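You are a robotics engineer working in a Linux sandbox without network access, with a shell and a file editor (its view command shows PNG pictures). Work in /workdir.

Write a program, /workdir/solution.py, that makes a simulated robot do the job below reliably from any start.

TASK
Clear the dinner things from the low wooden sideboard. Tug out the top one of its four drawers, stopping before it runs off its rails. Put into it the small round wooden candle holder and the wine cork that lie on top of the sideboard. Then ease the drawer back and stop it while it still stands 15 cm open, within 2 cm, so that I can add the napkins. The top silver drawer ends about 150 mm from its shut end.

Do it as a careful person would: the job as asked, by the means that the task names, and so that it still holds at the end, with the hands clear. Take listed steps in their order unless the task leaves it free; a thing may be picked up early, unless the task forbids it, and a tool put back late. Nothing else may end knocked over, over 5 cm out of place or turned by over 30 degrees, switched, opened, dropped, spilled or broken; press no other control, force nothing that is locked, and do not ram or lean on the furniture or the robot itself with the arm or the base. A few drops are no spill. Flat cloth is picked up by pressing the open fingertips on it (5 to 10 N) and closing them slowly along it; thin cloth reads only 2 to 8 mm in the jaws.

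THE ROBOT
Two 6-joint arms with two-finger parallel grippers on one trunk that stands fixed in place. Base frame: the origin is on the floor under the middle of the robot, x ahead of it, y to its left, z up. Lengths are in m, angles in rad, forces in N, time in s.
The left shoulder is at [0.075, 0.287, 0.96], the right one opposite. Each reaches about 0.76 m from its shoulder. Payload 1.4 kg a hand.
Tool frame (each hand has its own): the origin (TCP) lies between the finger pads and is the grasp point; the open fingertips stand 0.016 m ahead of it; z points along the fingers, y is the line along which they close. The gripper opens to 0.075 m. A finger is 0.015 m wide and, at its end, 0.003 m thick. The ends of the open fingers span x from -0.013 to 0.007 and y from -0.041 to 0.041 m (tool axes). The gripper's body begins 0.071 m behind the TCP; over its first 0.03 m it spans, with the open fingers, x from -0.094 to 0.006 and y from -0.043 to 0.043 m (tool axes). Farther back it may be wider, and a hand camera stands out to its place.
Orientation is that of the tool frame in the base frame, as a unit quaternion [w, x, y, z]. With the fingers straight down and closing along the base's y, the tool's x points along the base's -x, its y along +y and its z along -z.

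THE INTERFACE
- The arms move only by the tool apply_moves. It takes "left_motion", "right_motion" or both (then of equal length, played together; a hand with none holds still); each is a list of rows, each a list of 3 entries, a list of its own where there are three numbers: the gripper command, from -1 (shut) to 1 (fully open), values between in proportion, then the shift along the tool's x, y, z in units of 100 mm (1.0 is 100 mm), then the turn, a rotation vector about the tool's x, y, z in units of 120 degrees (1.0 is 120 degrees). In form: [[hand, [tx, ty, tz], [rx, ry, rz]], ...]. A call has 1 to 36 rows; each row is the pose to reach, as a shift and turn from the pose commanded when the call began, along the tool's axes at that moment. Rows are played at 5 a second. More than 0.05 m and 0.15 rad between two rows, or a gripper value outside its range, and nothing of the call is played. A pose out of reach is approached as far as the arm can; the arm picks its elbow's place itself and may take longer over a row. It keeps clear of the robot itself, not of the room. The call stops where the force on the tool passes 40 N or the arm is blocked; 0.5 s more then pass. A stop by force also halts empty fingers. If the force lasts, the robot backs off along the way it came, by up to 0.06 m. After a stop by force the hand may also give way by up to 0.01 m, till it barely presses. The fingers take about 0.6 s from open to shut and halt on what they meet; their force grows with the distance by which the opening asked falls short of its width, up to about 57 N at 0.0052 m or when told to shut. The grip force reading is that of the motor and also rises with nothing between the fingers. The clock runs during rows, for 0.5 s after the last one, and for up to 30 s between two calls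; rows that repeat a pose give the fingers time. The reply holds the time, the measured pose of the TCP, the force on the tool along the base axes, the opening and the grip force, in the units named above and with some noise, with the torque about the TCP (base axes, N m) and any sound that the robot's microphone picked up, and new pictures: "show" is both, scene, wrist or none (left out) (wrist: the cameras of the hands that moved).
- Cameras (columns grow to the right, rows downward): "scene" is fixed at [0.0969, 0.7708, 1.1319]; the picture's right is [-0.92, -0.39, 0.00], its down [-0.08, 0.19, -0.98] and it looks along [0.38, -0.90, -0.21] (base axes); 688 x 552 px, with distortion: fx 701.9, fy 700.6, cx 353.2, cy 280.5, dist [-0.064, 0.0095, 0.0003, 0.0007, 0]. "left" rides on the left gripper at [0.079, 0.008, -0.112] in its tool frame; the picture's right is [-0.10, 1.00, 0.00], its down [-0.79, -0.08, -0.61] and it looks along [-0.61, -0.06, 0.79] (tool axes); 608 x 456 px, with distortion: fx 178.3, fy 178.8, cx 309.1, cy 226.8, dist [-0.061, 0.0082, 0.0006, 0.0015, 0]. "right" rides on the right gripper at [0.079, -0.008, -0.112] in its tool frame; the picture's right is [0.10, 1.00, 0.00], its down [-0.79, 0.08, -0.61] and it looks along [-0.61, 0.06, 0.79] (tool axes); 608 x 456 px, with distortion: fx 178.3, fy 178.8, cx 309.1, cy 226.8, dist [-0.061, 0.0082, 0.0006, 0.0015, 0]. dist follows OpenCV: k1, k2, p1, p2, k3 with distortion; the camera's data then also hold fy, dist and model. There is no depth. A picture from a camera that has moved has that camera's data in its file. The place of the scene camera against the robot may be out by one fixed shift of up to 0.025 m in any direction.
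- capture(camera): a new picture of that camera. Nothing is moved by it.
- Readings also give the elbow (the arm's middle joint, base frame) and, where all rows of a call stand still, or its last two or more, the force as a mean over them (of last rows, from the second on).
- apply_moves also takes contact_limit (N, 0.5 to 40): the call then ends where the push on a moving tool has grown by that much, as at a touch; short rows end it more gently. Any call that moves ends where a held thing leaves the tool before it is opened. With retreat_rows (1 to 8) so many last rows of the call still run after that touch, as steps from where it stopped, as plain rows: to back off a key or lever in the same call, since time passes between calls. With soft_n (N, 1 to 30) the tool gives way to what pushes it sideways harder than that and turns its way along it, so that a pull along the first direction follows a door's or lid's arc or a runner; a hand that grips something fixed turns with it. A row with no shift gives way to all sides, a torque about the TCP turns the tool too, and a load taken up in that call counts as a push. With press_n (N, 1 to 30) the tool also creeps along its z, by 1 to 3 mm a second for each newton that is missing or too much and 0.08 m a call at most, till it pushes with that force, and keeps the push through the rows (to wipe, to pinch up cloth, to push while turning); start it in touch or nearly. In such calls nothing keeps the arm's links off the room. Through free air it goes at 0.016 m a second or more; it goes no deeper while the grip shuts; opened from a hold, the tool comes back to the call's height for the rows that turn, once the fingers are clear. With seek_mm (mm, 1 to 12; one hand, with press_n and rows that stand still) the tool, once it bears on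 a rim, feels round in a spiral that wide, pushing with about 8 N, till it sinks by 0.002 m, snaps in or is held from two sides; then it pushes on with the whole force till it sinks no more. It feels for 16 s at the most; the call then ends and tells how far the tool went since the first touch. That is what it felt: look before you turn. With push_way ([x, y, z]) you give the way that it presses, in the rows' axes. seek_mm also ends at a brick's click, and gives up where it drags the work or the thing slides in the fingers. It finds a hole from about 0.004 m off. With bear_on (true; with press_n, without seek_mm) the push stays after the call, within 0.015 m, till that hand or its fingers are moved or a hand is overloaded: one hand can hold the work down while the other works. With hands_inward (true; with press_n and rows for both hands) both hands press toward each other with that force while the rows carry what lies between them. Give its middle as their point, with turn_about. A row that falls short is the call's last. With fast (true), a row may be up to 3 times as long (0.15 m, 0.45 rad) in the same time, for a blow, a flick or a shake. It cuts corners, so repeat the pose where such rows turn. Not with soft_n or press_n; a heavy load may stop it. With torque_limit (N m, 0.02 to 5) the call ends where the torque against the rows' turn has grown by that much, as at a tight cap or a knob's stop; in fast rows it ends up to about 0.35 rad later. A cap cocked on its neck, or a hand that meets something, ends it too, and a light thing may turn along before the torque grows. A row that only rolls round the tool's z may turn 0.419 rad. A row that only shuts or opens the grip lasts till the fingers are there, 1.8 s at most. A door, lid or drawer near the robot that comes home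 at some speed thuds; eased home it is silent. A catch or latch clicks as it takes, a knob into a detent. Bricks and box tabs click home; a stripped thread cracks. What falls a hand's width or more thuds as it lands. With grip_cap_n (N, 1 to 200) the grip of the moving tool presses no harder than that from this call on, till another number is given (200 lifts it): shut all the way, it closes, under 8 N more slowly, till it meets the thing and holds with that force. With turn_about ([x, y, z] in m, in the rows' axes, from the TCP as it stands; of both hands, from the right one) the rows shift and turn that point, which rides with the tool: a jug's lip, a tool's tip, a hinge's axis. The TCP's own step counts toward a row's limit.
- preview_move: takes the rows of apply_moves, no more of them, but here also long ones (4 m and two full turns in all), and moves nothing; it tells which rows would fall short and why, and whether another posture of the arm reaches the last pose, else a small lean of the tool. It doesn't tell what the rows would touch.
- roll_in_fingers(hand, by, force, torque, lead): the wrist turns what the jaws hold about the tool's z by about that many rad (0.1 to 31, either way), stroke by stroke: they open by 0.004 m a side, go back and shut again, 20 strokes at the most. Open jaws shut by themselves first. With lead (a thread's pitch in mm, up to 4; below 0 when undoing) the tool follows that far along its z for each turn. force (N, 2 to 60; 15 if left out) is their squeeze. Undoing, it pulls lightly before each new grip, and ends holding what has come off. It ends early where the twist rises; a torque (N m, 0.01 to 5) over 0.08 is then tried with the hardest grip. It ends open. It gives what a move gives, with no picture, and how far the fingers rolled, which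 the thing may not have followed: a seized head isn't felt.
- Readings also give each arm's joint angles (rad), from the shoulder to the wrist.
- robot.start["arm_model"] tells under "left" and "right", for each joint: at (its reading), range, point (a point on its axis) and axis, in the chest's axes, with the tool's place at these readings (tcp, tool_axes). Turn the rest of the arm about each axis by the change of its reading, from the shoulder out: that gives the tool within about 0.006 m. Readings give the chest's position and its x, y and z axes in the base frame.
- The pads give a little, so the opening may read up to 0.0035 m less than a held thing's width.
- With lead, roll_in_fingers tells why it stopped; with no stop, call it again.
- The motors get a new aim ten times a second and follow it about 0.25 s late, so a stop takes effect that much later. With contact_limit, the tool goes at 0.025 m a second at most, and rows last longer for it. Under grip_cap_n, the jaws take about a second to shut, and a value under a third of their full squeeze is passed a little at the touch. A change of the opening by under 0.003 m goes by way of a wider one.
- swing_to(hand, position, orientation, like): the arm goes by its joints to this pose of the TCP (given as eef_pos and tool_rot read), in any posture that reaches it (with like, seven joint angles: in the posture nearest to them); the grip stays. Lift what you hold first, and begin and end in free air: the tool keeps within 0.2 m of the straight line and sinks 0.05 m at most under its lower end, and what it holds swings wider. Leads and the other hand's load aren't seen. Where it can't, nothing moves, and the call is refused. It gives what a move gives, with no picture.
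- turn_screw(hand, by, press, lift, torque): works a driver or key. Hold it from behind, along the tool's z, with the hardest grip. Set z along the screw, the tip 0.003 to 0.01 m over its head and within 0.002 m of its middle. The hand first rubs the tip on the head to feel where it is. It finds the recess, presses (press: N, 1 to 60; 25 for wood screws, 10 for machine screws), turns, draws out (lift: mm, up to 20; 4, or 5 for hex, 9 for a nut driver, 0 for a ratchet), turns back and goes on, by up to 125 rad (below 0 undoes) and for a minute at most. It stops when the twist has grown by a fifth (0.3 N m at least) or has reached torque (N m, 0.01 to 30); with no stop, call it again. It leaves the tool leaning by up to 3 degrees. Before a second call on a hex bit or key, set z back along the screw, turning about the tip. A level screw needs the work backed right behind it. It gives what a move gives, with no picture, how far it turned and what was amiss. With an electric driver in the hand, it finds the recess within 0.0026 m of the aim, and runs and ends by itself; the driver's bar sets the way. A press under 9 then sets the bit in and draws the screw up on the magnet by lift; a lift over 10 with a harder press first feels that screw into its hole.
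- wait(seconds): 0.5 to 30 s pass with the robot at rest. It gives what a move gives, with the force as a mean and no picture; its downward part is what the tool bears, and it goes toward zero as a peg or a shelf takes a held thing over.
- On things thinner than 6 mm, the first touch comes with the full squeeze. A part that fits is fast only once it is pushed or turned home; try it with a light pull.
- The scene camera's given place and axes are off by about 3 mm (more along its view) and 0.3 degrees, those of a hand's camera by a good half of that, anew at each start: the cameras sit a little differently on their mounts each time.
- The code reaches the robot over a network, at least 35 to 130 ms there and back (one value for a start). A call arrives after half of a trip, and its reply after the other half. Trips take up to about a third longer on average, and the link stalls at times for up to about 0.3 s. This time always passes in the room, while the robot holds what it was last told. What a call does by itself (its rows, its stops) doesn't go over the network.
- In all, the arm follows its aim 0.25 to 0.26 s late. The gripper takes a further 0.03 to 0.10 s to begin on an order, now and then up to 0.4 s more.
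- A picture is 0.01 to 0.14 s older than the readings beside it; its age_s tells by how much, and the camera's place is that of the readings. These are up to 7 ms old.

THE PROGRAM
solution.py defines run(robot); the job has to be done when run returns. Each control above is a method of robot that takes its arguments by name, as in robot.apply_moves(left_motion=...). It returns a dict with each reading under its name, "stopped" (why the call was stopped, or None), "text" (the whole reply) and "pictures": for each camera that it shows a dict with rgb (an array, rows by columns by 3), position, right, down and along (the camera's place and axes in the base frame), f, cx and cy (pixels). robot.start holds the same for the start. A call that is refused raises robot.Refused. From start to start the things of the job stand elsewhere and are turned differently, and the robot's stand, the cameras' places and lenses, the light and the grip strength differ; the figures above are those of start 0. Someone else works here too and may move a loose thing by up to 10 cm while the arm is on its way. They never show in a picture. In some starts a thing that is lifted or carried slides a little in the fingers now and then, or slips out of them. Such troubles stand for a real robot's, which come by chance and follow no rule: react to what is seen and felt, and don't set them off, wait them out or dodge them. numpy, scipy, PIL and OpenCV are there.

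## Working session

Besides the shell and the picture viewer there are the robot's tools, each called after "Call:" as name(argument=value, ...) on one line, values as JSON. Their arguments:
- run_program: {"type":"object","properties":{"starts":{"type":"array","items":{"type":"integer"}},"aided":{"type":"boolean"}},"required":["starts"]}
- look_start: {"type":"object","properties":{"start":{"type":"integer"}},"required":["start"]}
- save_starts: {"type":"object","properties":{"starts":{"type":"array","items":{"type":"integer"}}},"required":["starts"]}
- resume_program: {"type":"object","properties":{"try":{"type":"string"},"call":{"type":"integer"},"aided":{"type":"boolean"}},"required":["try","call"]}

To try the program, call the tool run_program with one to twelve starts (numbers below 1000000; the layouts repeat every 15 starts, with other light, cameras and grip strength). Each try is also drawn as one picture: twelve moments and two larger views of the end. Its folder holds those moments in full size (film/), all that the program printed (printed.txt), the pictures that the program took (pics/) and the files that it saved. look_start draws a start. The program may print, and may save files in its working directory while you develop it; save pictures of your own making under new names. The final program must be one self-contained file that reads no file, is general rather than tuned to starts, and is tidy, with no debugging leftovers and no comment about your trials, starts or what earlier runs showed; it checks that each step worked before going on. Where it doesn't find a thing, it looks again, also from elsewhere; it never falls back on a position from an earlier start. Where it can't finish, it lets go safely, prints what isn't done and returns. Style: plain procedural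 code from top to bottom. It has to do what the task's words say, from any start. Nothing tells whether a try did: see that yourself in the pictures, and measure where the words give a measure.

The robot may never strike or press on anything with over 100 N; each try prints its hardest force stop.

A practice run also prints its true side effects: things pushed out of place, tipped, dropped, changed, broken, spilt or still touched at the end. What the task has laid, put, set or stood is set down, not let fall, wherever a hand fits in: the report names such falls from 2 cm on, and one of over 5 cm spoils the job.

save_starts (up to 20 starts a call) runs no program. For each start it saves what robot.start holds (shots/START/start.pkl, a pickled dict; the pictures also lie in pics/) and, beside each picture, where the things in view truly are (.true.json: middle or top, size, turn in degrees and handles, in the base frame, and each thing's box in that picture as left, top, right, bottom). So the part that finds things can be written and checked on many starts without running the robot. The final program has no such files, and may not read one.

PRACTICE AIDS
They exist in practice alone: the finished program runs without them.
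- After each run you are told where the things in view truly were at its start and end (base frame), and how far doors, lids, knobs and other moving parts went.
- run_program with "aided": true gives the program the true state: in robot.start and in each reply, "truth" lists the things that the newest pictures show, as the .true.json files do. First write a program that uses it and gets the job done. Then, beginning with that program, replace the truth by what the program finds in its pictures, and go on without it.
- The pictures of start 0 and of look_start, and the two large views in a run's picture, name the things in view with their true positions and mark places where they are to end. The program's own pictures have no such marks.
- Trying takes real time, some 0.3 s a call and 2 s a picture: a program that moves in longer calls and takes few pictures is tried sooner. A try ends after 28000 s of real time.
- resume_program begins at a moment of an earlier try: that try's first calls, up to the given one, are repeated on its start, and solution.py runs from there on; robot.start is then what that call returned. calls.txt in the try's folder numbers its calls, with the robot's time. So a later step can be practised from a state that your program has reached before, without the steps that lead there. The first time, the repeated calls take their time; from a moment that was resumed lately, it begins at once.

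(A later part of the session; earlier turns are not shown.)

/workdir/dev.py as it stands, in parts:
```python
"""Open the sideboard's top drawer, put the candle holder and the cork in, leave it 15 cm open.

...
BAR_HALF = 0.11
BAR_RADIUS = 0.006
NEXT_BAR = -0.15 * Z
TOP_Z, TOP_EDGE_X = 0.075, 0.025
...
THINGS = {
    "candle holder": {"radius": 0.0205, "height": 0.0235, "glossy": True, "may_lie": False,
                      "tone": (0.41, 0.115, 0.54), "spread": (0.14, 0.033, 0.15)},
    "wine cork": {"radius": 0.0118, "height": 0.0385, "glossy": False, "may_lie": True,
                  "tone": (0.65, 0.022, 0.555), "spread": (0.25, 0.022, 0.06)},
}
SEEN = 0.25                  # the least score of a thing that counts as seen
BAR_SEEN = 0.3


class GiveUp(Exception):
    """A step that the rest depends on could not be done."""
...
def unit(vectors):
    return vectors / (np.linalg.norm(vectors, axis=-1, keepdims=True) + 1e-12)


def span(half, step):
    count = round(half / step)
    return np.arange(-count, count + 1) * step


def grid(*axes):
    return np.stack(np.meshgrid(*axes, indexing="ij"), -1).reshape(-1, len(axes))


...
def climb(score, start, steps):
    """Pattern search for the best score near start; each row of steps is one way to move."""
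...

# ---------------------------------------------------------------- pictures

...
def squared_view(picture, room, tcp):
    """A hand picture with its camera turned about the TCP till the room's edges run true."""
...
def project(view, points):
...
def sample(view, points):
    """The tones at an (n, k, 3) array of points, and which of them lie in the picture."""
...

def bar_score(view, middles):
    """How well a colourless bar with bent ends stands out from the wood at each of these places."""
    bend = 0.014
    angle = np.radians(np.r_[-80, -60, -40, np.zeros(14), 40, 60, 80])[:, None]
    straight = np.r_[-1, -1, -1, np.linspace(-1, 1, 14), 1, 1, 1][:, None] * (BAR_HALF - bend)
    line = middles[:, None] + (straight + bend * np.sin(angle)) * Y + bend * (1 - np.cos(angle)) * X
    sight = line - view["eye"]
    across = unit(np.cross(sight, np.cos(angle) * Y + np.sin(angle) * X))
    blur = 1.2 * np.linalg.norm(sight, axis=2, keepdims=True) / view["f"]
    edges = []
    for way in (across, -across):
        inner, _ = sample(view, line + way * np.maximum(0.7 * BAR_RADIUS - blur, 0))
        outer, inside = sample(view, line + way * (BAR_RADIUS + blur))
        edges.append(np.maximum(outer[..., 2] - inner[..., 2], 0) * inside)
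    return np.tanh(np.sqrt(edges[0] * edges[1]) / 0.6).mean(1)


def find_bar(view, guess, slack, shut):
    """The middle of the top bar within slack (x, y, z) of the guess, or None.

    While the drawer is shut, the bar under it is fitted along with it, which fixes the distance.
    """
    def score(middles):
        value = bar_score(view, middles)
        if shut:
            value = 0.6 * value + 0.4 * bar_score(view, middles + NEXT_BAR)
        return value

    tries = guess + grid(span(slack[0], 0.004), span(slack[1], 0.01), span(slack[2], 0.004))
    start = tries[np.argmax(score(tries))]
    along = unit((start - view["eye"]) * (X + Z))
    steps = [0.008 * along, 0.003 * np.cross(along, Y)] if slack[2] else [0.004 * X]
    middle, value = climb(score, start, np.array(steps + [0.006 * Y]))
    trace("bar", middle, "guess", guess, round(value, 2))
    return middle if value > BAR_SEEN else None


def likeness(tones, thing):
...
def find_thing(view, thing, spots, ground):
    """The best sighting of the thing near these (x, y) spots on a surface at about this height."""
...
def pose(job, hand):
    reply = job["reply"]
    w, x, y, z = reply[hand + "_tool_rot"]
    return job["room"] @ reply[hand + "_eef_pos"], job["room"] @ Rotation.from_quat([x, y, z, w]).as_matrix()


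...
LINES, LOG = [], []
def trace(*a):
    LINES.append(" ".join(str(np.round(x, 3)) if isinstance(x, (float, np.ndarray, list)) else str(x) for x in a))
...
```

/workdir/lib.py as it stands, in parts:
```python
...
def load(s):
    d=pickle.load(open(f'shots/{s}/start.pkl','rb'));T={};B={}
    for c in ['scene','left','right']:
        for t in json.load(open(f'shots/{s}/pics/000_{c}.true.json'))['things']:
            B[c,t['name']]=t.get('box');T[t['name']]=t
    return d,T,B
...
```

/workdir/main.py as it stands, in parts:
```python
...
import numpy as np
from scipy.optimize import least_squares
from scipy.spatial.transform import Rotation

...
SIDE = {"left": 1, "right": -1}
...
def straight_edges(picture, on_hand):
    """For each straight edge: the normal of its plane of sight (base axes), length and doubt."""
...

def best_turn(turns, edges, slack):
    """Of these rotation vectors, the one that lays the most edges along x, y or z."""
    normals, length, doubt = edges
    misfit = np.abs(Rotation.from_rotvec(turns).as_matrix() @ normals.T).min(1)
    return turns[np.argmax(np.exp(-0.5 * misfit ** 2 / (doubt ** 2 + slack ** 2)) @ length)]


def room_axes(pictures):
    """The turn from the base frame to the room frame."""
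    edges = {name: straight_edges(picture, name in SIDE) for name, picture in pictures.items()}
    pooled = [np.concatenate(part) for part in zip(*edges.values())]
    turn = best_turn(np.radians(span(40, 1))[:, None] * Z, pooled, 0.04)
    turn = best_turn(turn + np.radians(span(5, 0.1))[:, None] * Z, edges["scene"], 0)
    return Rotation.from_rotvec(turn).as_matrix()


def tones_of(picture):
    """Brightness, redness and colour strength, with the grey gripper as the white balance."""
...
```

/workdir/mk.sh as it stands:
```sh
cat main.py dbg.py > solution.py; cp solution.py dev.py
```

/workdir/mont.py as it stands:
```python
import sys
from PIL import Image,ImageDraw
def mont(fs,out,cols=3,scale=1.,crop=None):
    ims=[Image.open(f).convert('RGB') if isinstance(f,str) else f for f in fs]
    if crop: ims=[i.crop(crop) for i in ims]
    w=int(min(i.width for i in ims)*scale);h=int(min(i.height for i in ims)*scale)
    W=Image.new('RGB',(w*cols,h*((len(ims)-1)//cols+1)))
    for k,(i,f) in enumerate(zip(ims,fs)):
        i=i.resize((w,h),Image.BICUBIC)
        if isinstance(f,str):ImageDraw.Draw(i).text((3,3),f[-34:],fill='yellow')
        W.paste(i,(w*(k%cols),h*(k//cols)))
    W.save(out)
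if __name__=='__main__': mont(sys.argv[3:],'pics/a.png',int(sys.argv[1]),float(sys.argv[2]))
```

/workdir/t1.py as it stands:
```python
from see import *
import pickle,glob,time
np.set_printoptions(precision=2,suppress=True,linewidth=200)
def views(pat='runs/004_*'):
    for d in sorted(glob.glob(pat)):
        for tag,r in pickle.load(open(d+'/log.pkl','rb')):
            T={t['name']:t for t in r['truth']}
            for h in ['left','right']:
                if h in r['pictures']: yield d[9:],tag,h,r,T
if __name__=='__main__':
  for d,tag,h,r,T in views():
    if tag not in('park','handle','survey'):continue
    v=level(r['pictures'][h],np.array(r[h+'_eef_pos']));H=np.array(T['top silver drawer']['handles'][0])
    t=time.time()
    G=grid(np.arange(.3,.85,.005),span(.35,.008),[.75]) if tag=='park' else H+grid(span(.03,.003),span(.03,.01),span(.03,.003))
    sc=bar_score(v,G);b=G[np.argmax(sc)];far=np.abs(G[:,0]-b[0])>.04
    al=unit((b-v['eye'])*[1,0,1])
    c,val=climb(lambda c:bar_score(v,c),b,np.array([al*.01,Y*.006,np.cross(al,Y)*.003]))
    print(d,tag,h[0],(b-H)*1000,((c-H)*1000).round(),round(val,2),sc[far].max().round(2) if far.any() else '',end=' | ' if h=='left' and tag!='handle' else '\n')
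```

View /workdir/pics/a.png

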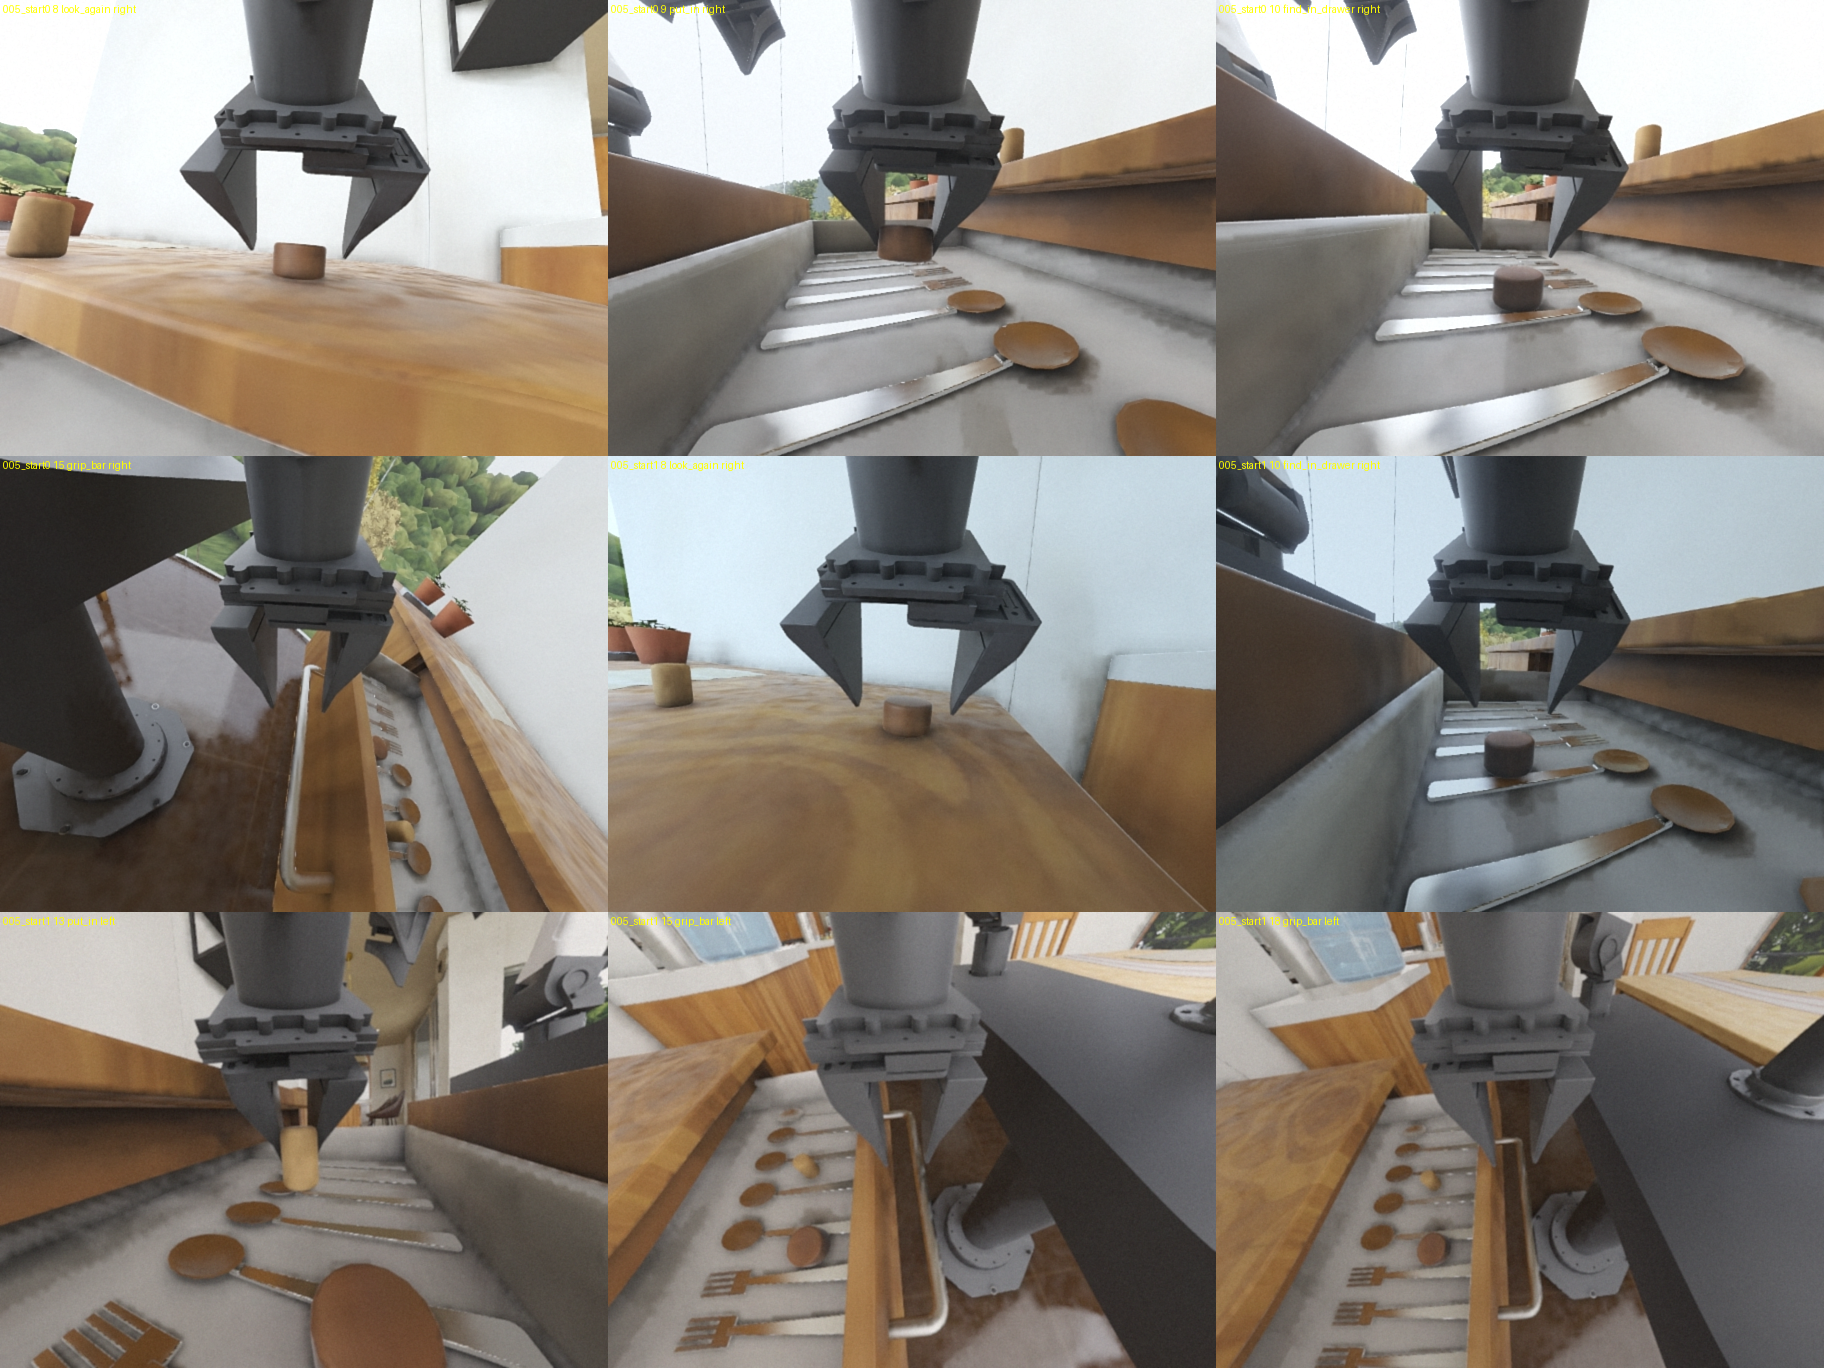

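```bash
cd /workdir && cat > t6.py <<'E'
from dev import *
import dev,glob,time
from t1 import views
from PIL import Image,ImageDraw
from mont import mont
ims=[]
for d,tag,h,r,T in views():
    if tag!='survey' or r[h+'_eef_pos'][0]<.4:continue
    v=squared_view(r['pictures'][h],np.eye(3),np.array(r[h+'_eef_pos']));H=np.array(T['top silver drawer']['handles'][0])
    b=find_bar(v,H,(.04,.03,.036),True)
    n='candle holder';th=THINGS[n];c=np.array(T[n]['centre'])
    sp=b[:2]+grid(np.arange(TOP_EDGE_X, 0.42, 0.005), np.arange(-0.32, 0.45, 0.005))
    s=find_thing(v,th,sp,b[2]+TOP_Z)
    t=find_thing(v,th,(c+b-H)[:2]+grid(span(.02,.004),span(.02,.004)),b[2]+TOP_Z)
    bad=np.linalg.norm(s['foot']-t['foot'])>.03
    print(d,h,round(s['score'],2),s['foot']-b,round(t['score'],2),t['foot']-b,bad)
    if bad:
        im=Image.fromarray(v['rgb']);D=ImageDraw.Draw(im)
        for q,col in((s,'red'),(t,'blue')):
            u,w=project(v,q['foot']+.012*Z);D.ellipse([u-18,w-18,u+18,w+18],outline=col)
        ims.append(im.rotate(180))
mont(ims[:6],'pics/a.png',3)
E
python3 t6.py
```

```text
start0 left 0.34 [ 0.13 -0.11  0.07] 0.34 [ 0.13 -0.12  0.07] False
start0 right 0.33 [ 0.12 -0.11  0.08] 0.33 [ 0.12 -0.11  0.07] False
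start1 left 0.49 [ 0.22 -0.19  0.07] 0.49 [ 0.22 -0.19  0.07] False
start1 right 0.39 [ 0.22 -0.2   0.07] 0.39 [ 0.22 -0.2   0.07] False
start11 left 0.4 [ 0.14 -0.22  0.07] 0.4 [ 0.14 -0.22  0.07] False
start11 right 0.31 [ 0.08 -0.34  0.07] 0.3 [ 0.14 -0.23  0.07] True
start12 left 0.38 [ 0.11 -0.02  0.07] 0.38 [ 0.11 -0.02  0.08] False
start12 right 0.39 [ 0.11 -0.03  0.07] 0.39 [ 0.11 -0.03  0.07] False
start13 left 0.36 [ 0.04 -0.17  0.07] 0.36 [ 0.04 -0.17  0.07] False
start13 right 0.31 [ 0.09 -0.33  0.08] 0.3 [ 0.06 -0.19  0.08] True
start14 left 0.34 [ 0.1  -0.23  0.07] 0.34 [ 0.1  -0.23  0.07] False
start14 right 0.36 [ 0.08 -0.33  0.08] 0.33 [ 0.09 -0.2   0.08] True
start2 left 0.33 [ 0.05 -0.06  0.07] 0.33 [ 0.05 -0.06  0.07] False
start2 right 0.38 [ 0.05 -0.07  0.07] 0.38 [ 0.05 -0.07  0.07] False
start3 left 0.43 [ 0.16 -0.11  0.07] 0.43 [ 0.16 -0.11  0.08] False
start3 right 0.33 [ 0.16 -0.11  0.08] 0.33 [ 0.16 -0.11  0.08] False
start4 left 0.36 [ 0.09 -0.05  0.07] 0.36 [ 0.09 -0.05  0.07] False
start4 right 0.37 [ 0.09 -0.06  0.08] 0.37 [ 0.09 -0.06  0.07] False
start6 left 0.3 [0.09 0.02 0.08] 0.3 [0.09 0.02 0.08] False
start6 right 0.35 [ 0.08 -0.32  0.07] 0.32 [0.1  0.   0.08] True
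start7 left 0.32 [0.07 0.02 0.08] 0.32 [0.07 0.02 0.08] False
start7 right 0.34 [ 0.08 -0.33  0.08] 0.34 [0.04 0.   0.07] True
start8 left 0.32 [ 0.13 -0.16  0.07] 0.32 [ 0.13 -0.16  0.07] False
start8 right 0.34 [ 0.13 -0.17  0.07] 0.34 [ 0.13 -0.17  0.07] False
```

View /workdir/pics/a.png

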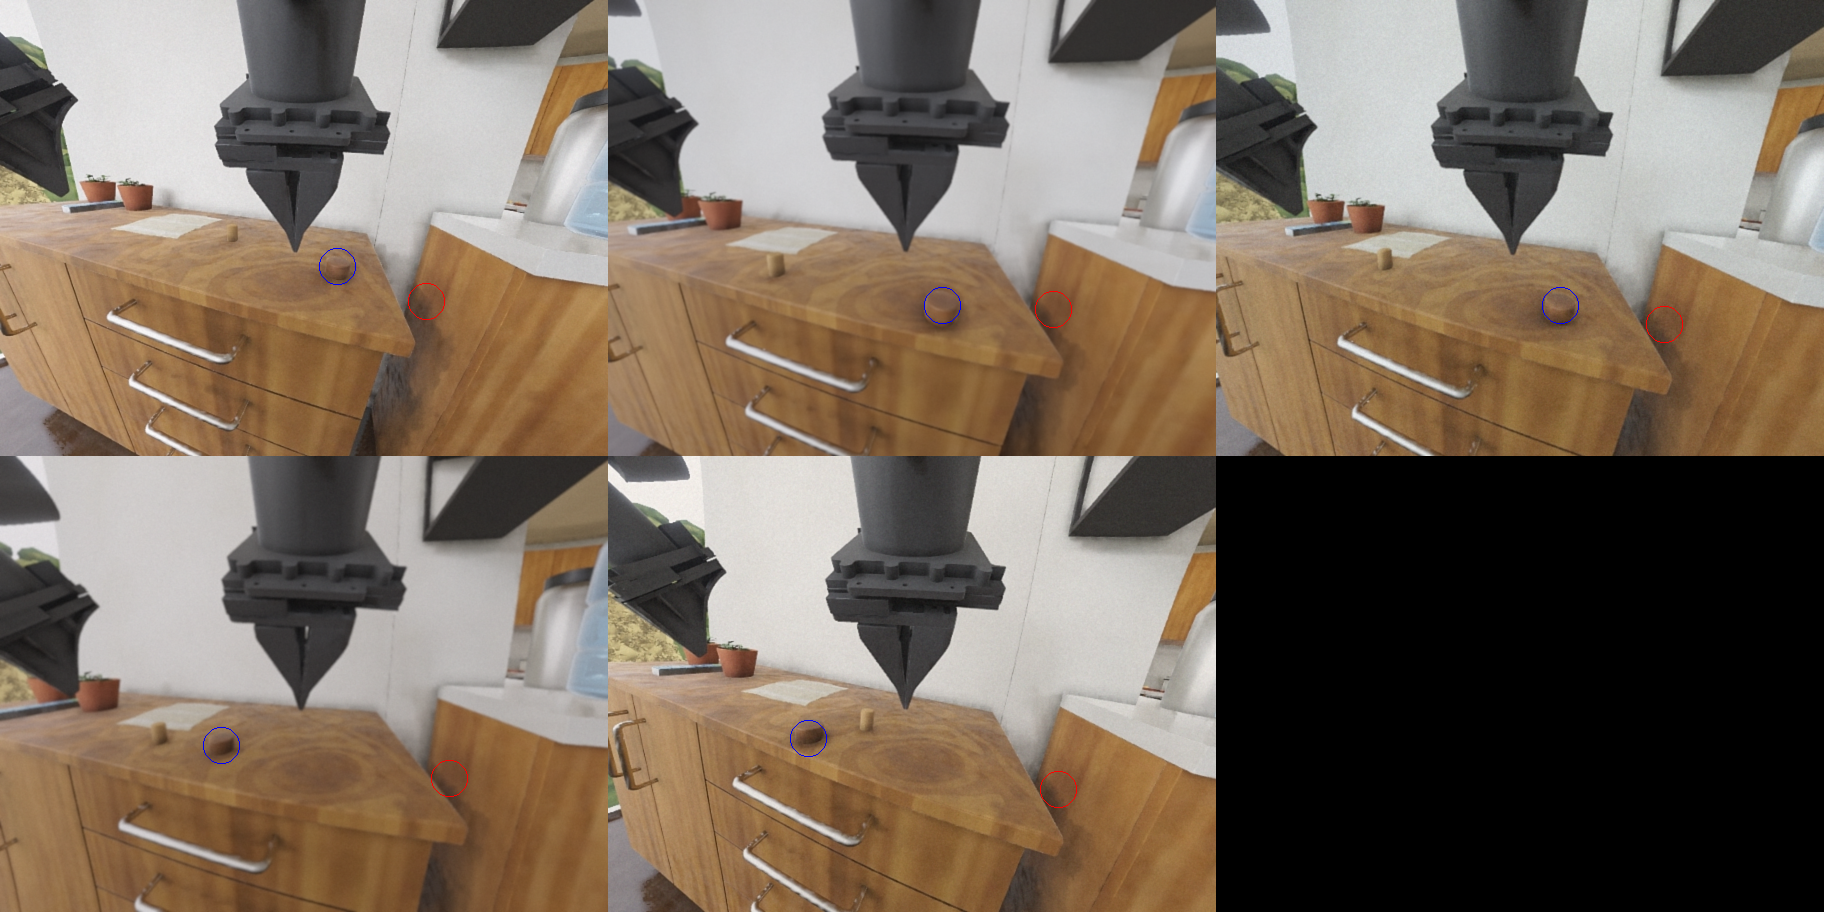

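```bash
cd /workdir && cp main.py main_v1.py && cat > ed.py <<'E'
import re
def sub(old,new,f='main.py'):
    s=open(f).read();assert s.count(old)==1,(s.count(old),old);open(f,'w').write(s.replace(old,new))
def fn(name,new,f='main.py'):
    s=open(f).read();m=re.search(r'^def %s\(.*?(?=\n\n\n|\Z)'%name,s,re.S|re.M);assert m,name
    new=new.strip('\n')
    s=s[:m.start()]+new+s[m.end():] if new else s[:m.start()]+s[m.end()+3:]
    open(f,'w').write(s.rstrip('\n')+'\n')
E
cat > e1.py <<'E'
from ed import *
sub("from scipy.optimize import least_squares\n","")
fn("best_turn",'''
def squareness(turns, edges, slack):
    """For each rotation vector: the length of the edges that it lays along x, y or z."""
    normals, length, doubt = edges
    misfit = np.abs(Rotation.from_rotvec(turns).as_matrix() @ normals.T).min(1)
    return np.exp(-0.5 * misfit ** 2 / (doubt ** 2 + slack ** 2)) @ length
''')
fn("room_axes",'''
def room_axes(pictures):
    """The turn from the base frame to the room frame."""
    edges = {name: straight_edges(picture, name in SIDE) for name, picture in pictures.items()}
    pooled = [np.concatenate(part) for part in zip(*edges.values())]
    turns = np.radians(span(40, 1))[:, None] * Z
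    turns = turns[np.argmax(squareness(turns, pooled, 0.04))] + np.radians(span(5, 0.1))[:, None] * Z
    return Rotation.from_rotvec(turns[np.argmax(squareness(turns, edges["scene"], 0))]).as_matrix()
''')
fn("squared_view",'''
def squared_view(picture, room, tcp, last_skew, drift):
    """A hand picture with its camera turned about the TCP till the room's edges run true.

    That turn, the skew, is expected within about drift degrees of the last one.
    """
    normals, length, doubt = straight_edges(picture, True)
    normals, drift = normals @ room.T, np.radians(drift)
    last = Rotation.from_matrix(last_skew).as_rotvec()
    changes = grid(*[span(2.4, 0.4)] * 3)
    fit = squareness(last + drift * changes, (normals, length, doubt), 0.25 * drift)
    turn = last + drift * changes[np.argmax(fit * np.exp(-0.04 * (changes ** 2).sum(1)))]
    for scale in (4, 4, 3, 3, 2, 2, 2, 2):
        turned = Rotation.from_rotvec(turn).apply(normals)
        nearest = np.eye(3)[np.abs(turned).argmin(1)]
        misfit, slope = (turned * nearest).sum(1), np.cross(turned, nearest)
        weighted = slope.T / (doubt * (1 + (misfit / (scale * doubt)) ** 2)) ** 2
        turn = turn - np.linalg.solve(weighted @ slope + np.eye(3) / drift ** 2,
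                                      weighted @ misfit + (turn - last) / drift ** 2)
    skew = Rotation.from_rotvec(turn).as_matrix()
    axes = np.array([picture["right"], picture["down"], picture["along"]]) @ room.T @ skew.T
    eye = tcp + skew @ (room @ picture["position"] - tcp)
    return dict(picture, axes=axes, eye=eye, skew=skew, tones=tones_of(picture))
''')
E
python3 e1.py && sh mk.sh && cat > t7.py <<'E'
from dev import *
import pickle,sys,glob
for d in sorted(glob.glob(sys.argv[1])):
    L=pickle.load(open(d+'/log.pkl','rb'));sk={}
    for h in SIDE:
      print(d,h)
      for i,e in enumerate(L):
        if e['hand']!=h:continue
        r=e['reply'];v=squared_view(r['pictures'][h],e['room'],e['room']@r[h+'_eef_pos'],sk.get(h,np.eye(3)),1.0 if h in sk else 3.5)
        sk[h]=v['skew'];print('  ',i,e['tag'],Rotation.from_matrix(v['skew']).as_rotvec(degrees=True).round(1))
E
python3 t7.py 'runs/005*'
```

```text
runs/005_start0 left
   0 find_sideboard [ 1.3 -1.8 -0.8]
   2 find_sideboard [ 1.5 -1.4  0.1]
   4 survey [ 1.5 -1.5  0.1]
   11 look_again [ 2.4 -1.7  2. ]
   12 look_again [ 1.9 -1.7  2.2]
   13 put_in [ 1.  -1.8  1.6]
   14 find_in_drawer [ 1.1 -2.2  1. ]
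   16 measure_drawer [ 1.4 -1.7 -0.4]
runs/005_start0 right
   1 find_sideboard [-0.  -2.4 -2.1]
   3 find_sideboard [ 0.8 -1.9 -2.3]
   5 survey [ 0.8 -2.  -2.3]
   6 grip_bar [ 1.4 -2.3 -1.7]
   7 look_again [ 1.2 -2.1 -2. ]
   8 look_again [ 0.9 -3.1 -2.5]
   9 put_in [ 0.4 -0.7 -3.5]
   10 find_in_drawer [ 0.3 -0.6 -3.1]
   15 grip_bar [ 1.9 -2.8 -1.5]
   17 measure_drawer [-0.4 -2.7 -1.8]
runs/005_start1 left
   0 find_sideboard [-0.8  0.4  0.1]
   2 find_sideboard [-0.5  0.6  0.2]
   4 survey [-0.5  0.7  0. ]
   6 grip_bar [-0.4  1.  -0.5]
   11 look_again [ 0.8  0.8 -0.6]
   12 look_again [ 0.3  0.6 -0.7]
   13 put_in [-0.   1.6  0.1]
   14 find_in_drawer [0.  1.5 1. ]
   15 grip_bar [-0.  -0.5  0.5]
   16 grip_bar [ 0.3 -0.1  0.3]
   17 grip_bar [ 0.3  0.2 -0.3]
   18 grip_bar [0.3 0.5 0.4]
runs/005_start1 right
   1 find_sideboard [-0.7 -3.4  0.3]
   3 find_sideboard [-0.2 -3.3 -0.2]
   5 survey [ 0.1 -3.4 -0.1]
   7 look_again [-0.1 -4.1  0.2]
   8 look_again [ 0.7 -3.7 -0.1]
   9 put_in [ 0.8 -3.3 -0.6]
   10 find_in_drawer [ 0.6 -3.5 -0.2]
```

```bash
cd /workdir && cat > e2.py <<'E'
from ed import *
fn("bar_score",'''
def bar_score(view, middles):
    """How well a pale bar with bent ends stands out from wood or floor at each of these places."""
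    bend = 0.014
    angle = np.radians(np.r_[-80, -60, -40, np.zeros(14), 40, 60, 80])[:, None]
    straight = np.r_[-1, -1, -1, np.linspace(-1, 1, 14), 1, 1, 1][:, None] * (BAR_HALF - bend)
    line = middles[:, None] + (straight + bend * np.sin(angle)) * Y + bend * (1 - np.cos(angle)) * X
    sight = line - view["eye"]
    across = unit(np.cross(sight, np.cos(angle) * Y + np.sin(angle) * X))
    blur = 1.2 * np.linalg.norm(sight, axis=2, keepdims=True) / view["f"]
    edges = []
    for way in (across, -across):
        inner, _ = sample(view, line + way * np.maximum(0.7 * BAR_RADIUS - blur, 0))
        outer, inside = sample(view, line + way * (BAR_RADIUS + blur))
        edges.append(np.maximum((inner - outer) @ PALENESS, 0) * inside)
    return np.tanh(np.sqrt(edges[0] * edges[1]) / 0.6).mean(1)
''')
fn("find_bar",'''
def find_bar(view, guess, slack, shut):
    """The middle of the top bar within slack (x, y, z) of the guess, or None.

    While the drawer is shut, the bar under it is fitted along with it, which fixes the distance.
    """
    def score(middles):
        value = bar_score(view, middles)
        if shut:
            value = 0.6 * value + 0.4 * bar_score(view, middles + NEXT_BAR)
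        return value / (1 + PRI * (((middles - guess) / np.maximum(slack, 0.001)) ** 2).sum(1))

    tries = guess + grid(span(slack[0], 0.004), span(slack[1], 0.01), span(slack[2], 0.004))
    start = tries[np.argmax(score(tries))]
    along = unit((start - view["eye"]) * (X + Z))
    steps = [0.008 * along, 0.003 * np.cross(along, Y)] if slack[2] else [0.004 * X]
    middle, value = climb(score, start, np.array(steps + [0.006 * Y]))
    trace("bar", middle, "guess", guess, round(value, 2))
    return middle if value > BAR_SEEN else None
''')
sub("BAR_SEEN = 0.3\n","BAR_SEEN = 0.3\nPALENESS = (1.0, 0, -1)\nPRI = 0.1\n")
E
python3 e2.py && sh mk.sh && cat > t8.py <<'E'
from dev import *
import dev,pickle
from t1 import views
dev.BAR_SEEN=0
V=[];sk={}
for d,tag,h,r,T in views():
    if tag=='start':sk={};continue
    if tag not in('park','survey','handle') or tag!='park' and r[h+'_eef_pos'][0]<.4:continue
    v=squared_view(r['pictures'][h],np.eye(3),np.array(r[h+'_eef_pos']),sk.get(h,np.eye(3)),1.0 if h in sk else 3.5);sk[h]=v['skew']
    V.append((d,tag,h,v,np.array(T['top silver drawer']['handles'][0])))
W=[]
for d,ix in(('005_start0',[15,16,17]),('005_start1',[15,16,17,18])):
    L=pickle.load(open(f'runs/{d}/log.pkl','rb'));sk={}
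    for i,e in enumerate(L):
        r=e['reply'];h=e['hand'];v=squared_view(r['pictures'][h],e['room'],e['room']@r[h+'_eef_pos'],sk.get(h,np.eye(3)),1.0 if h in sk else 3.5);sk[h]=v['skew']
        if i in ix:W.append((v,e['bar'][h]-e['open']*X))
np.set_printoptions(precision=2)
for k,pri in((0,.1),(.5,.1),(1,.1),(1.5,.1),(1,.2),(1,.05)):
  dev.PALENESS=(k,0,-1);dev.PRI=pri;R={};B={}
  for d,tag,h,v,H in V:
    b=find_bar(v,np.array([.58,0,.75]),(.26,.35,0),True) if tag=='park' else find_bar(v,B[h],(.04,.03,.036) if tag=='survey' else (.02,.02,.02),True)
    B[h]=b;R.setdefault(tag,[]).append(np.r_[(b-H)*1000,float(LINES[-1].split()[-1])])
  print('k',k,pri)
  for t,x in R.items():x=np.array(x);print('  ',t,'mean',x.mean(0),'std',x.std(0)[:3],'min',x.min(0),'max',x.max(0))
  print('  ',[(round((find_bar(v,g,(.03,.02,0),False)-g)[0]*1000),LINES[-1].split()[-1]) for v,g in W])
E
python3 t8.py
```

```text
k 0 0.1
   park mean [-1.44 -1.08  0.    0.49] std [3.96 3.65 0.  ] min [-10.    -9.4    0.     0.42] max [6.4  9.1  0.   0.56]
   handle mean [-0.53 -1.22  0.95  0.58] std [5.16 4.52 4.88] min [ -7.92 -14.2   -8.66   0.47] max [11.04  4.5   8.61  0.62]
   survey mean [-2.23  0.23  4.28  0.52] std [2.41 4.61 5.99] min [-5.6  -7.8  -3.38  0.43] max [ 2.95 13.   18.45  0.59]
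   [(9, '0.48'), (3, '0.6'), (1, '0.56'), (13, '0.18'), (13, '0.21'), (12, '0.17'), (12, '0.21')]
k 0.5 0.1
   park mean [-1.69 -0.49  0.    0.59] std [3.96 3.84 0.  ] min [-10.4   -6.1    0.     0.51] max [ 6.   12.1   0.    0.67]
   handle mean [-0.61 -1.12  0.99  0.63] std [4.96 4.45 4.69] min [ -8.12 -13.7   -7.48   0.55] max [10.14  4.5   8.5   0.66]
   survey mean [-2.5   0.25  4.63  0.59] std [2.62 4.45 6.43] min [-7.18 -7.6  -3.17  0.51] max [ 2.77 12.4  21.23  0.72]
   [(9, '0.66'), (3, '0.68'), (1, '0.73'), (13, '0.28'), (13, '0.32'), (13, '0.29'), (12, '0.34')]
k 1 0.1
   park mean [-1.66 -0.48  0.    0.66] std [3.86 4.13 0.  ] min [-10.    -6.7    0.     0.55] max [ 5.6  13.4   0.    0.76]
   handle mean [-0.77 -0.94  1.24  0.68] std [4.98 4.47 4.69] min [ -8.12 -13.7   -7.4    0.61] max [10.05  4.5   9.1   0.73]
   survey mean [-2.8   0.58  5.1   0.63] std [2.43 4.71 5.96] min [-7.24 -7.9  -2.87  0.53] max [ 2.66 14.9  18.68  0.8 ]
   [(9, '0.78'), (3, '0.73'), (1, '0.84'), (14, '0.38'), (14, '0.41'), (13, '0.4'), (13, '0.44')]
k 1.5 0.1
   park mean [-1.75 -0.46  0.    0.7 ] std [3.91 4.27 0.  ] min [-10.6   -6.4    0.     0.59] max [ 6.   14.9   0.    0.82]
   handle mean [-0.78 -0.94  1.23  0.71] std [4.89 4.38 4.74] min [ -7.84 -13.4   -7.48   0.65] max [9.94 4.5  9.1  0.77]
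   survey mean [-3.04  0.87  5.44  0.66] std [2.45 4.68 5.86] min [-7.24 -7.6  -2.9   0.55] max [ 2.1  15.5  18.53  0.85]
   [(9, '0.85'), (3, '0.78'), (1, '0.9'), (14, '0.47'), (14, '0.51'), (13, '0.49'), (13, '0.52')]
k 1 0.2
   park mean [-1.66 -0.51  0.    0.65] std [3.86 4.13 0.  ] min [-10.    -6.7    0.     0.55] max [ 5.6  13.4   0.    0.75]
   handle mean [-0.78 -0.83  1.25  0.66] std [4.38 4.17 4.01] min [ -7.84 -12.4   -4.88   0.56] max [8.06 4.5  8.62 0.72]
   survey mean [-2.69  0.59  4.81  0.63] std [2.27 4.82 5.54] min [-6.84 -7.8  -2.87  0.53] max [ 2.66 15.2  18.14  0.79]
   [(9, '0.77'), (3, '0.73'), (1, '0.84'), (14, '0.37'), (14, '0.4'), (13, '0.4'), (13, '0.43')]
k 1 0.05
   park mean [-1.66 -0.46  0.    0.66] std [3.86 4.17 0.  ] min [-10.    -6.7    0.     0.55] max [ 5.6  13.4   0.    0.77]
   handle mean [-0.68 -0.99  1.16  0.69] std [5.14 4.49 4.95] min [ -8.12 -13.7   -7.79   0.65] max [10.22  4.5   9.4   0.73]
   survey mean [-2.98  0.62  5.39  0.64] std [2.57 4.44 6.13] min [-7.11 -7.6  -2.95  0.53] max [ 2.64 13.4  20.63  0.81]
   [(9, '0.79'), (3, '0.73'), (1, '0.84'), (14, '0.39'), (14, '0.42'), (13, '0.41'), (13, '0.44')]
```

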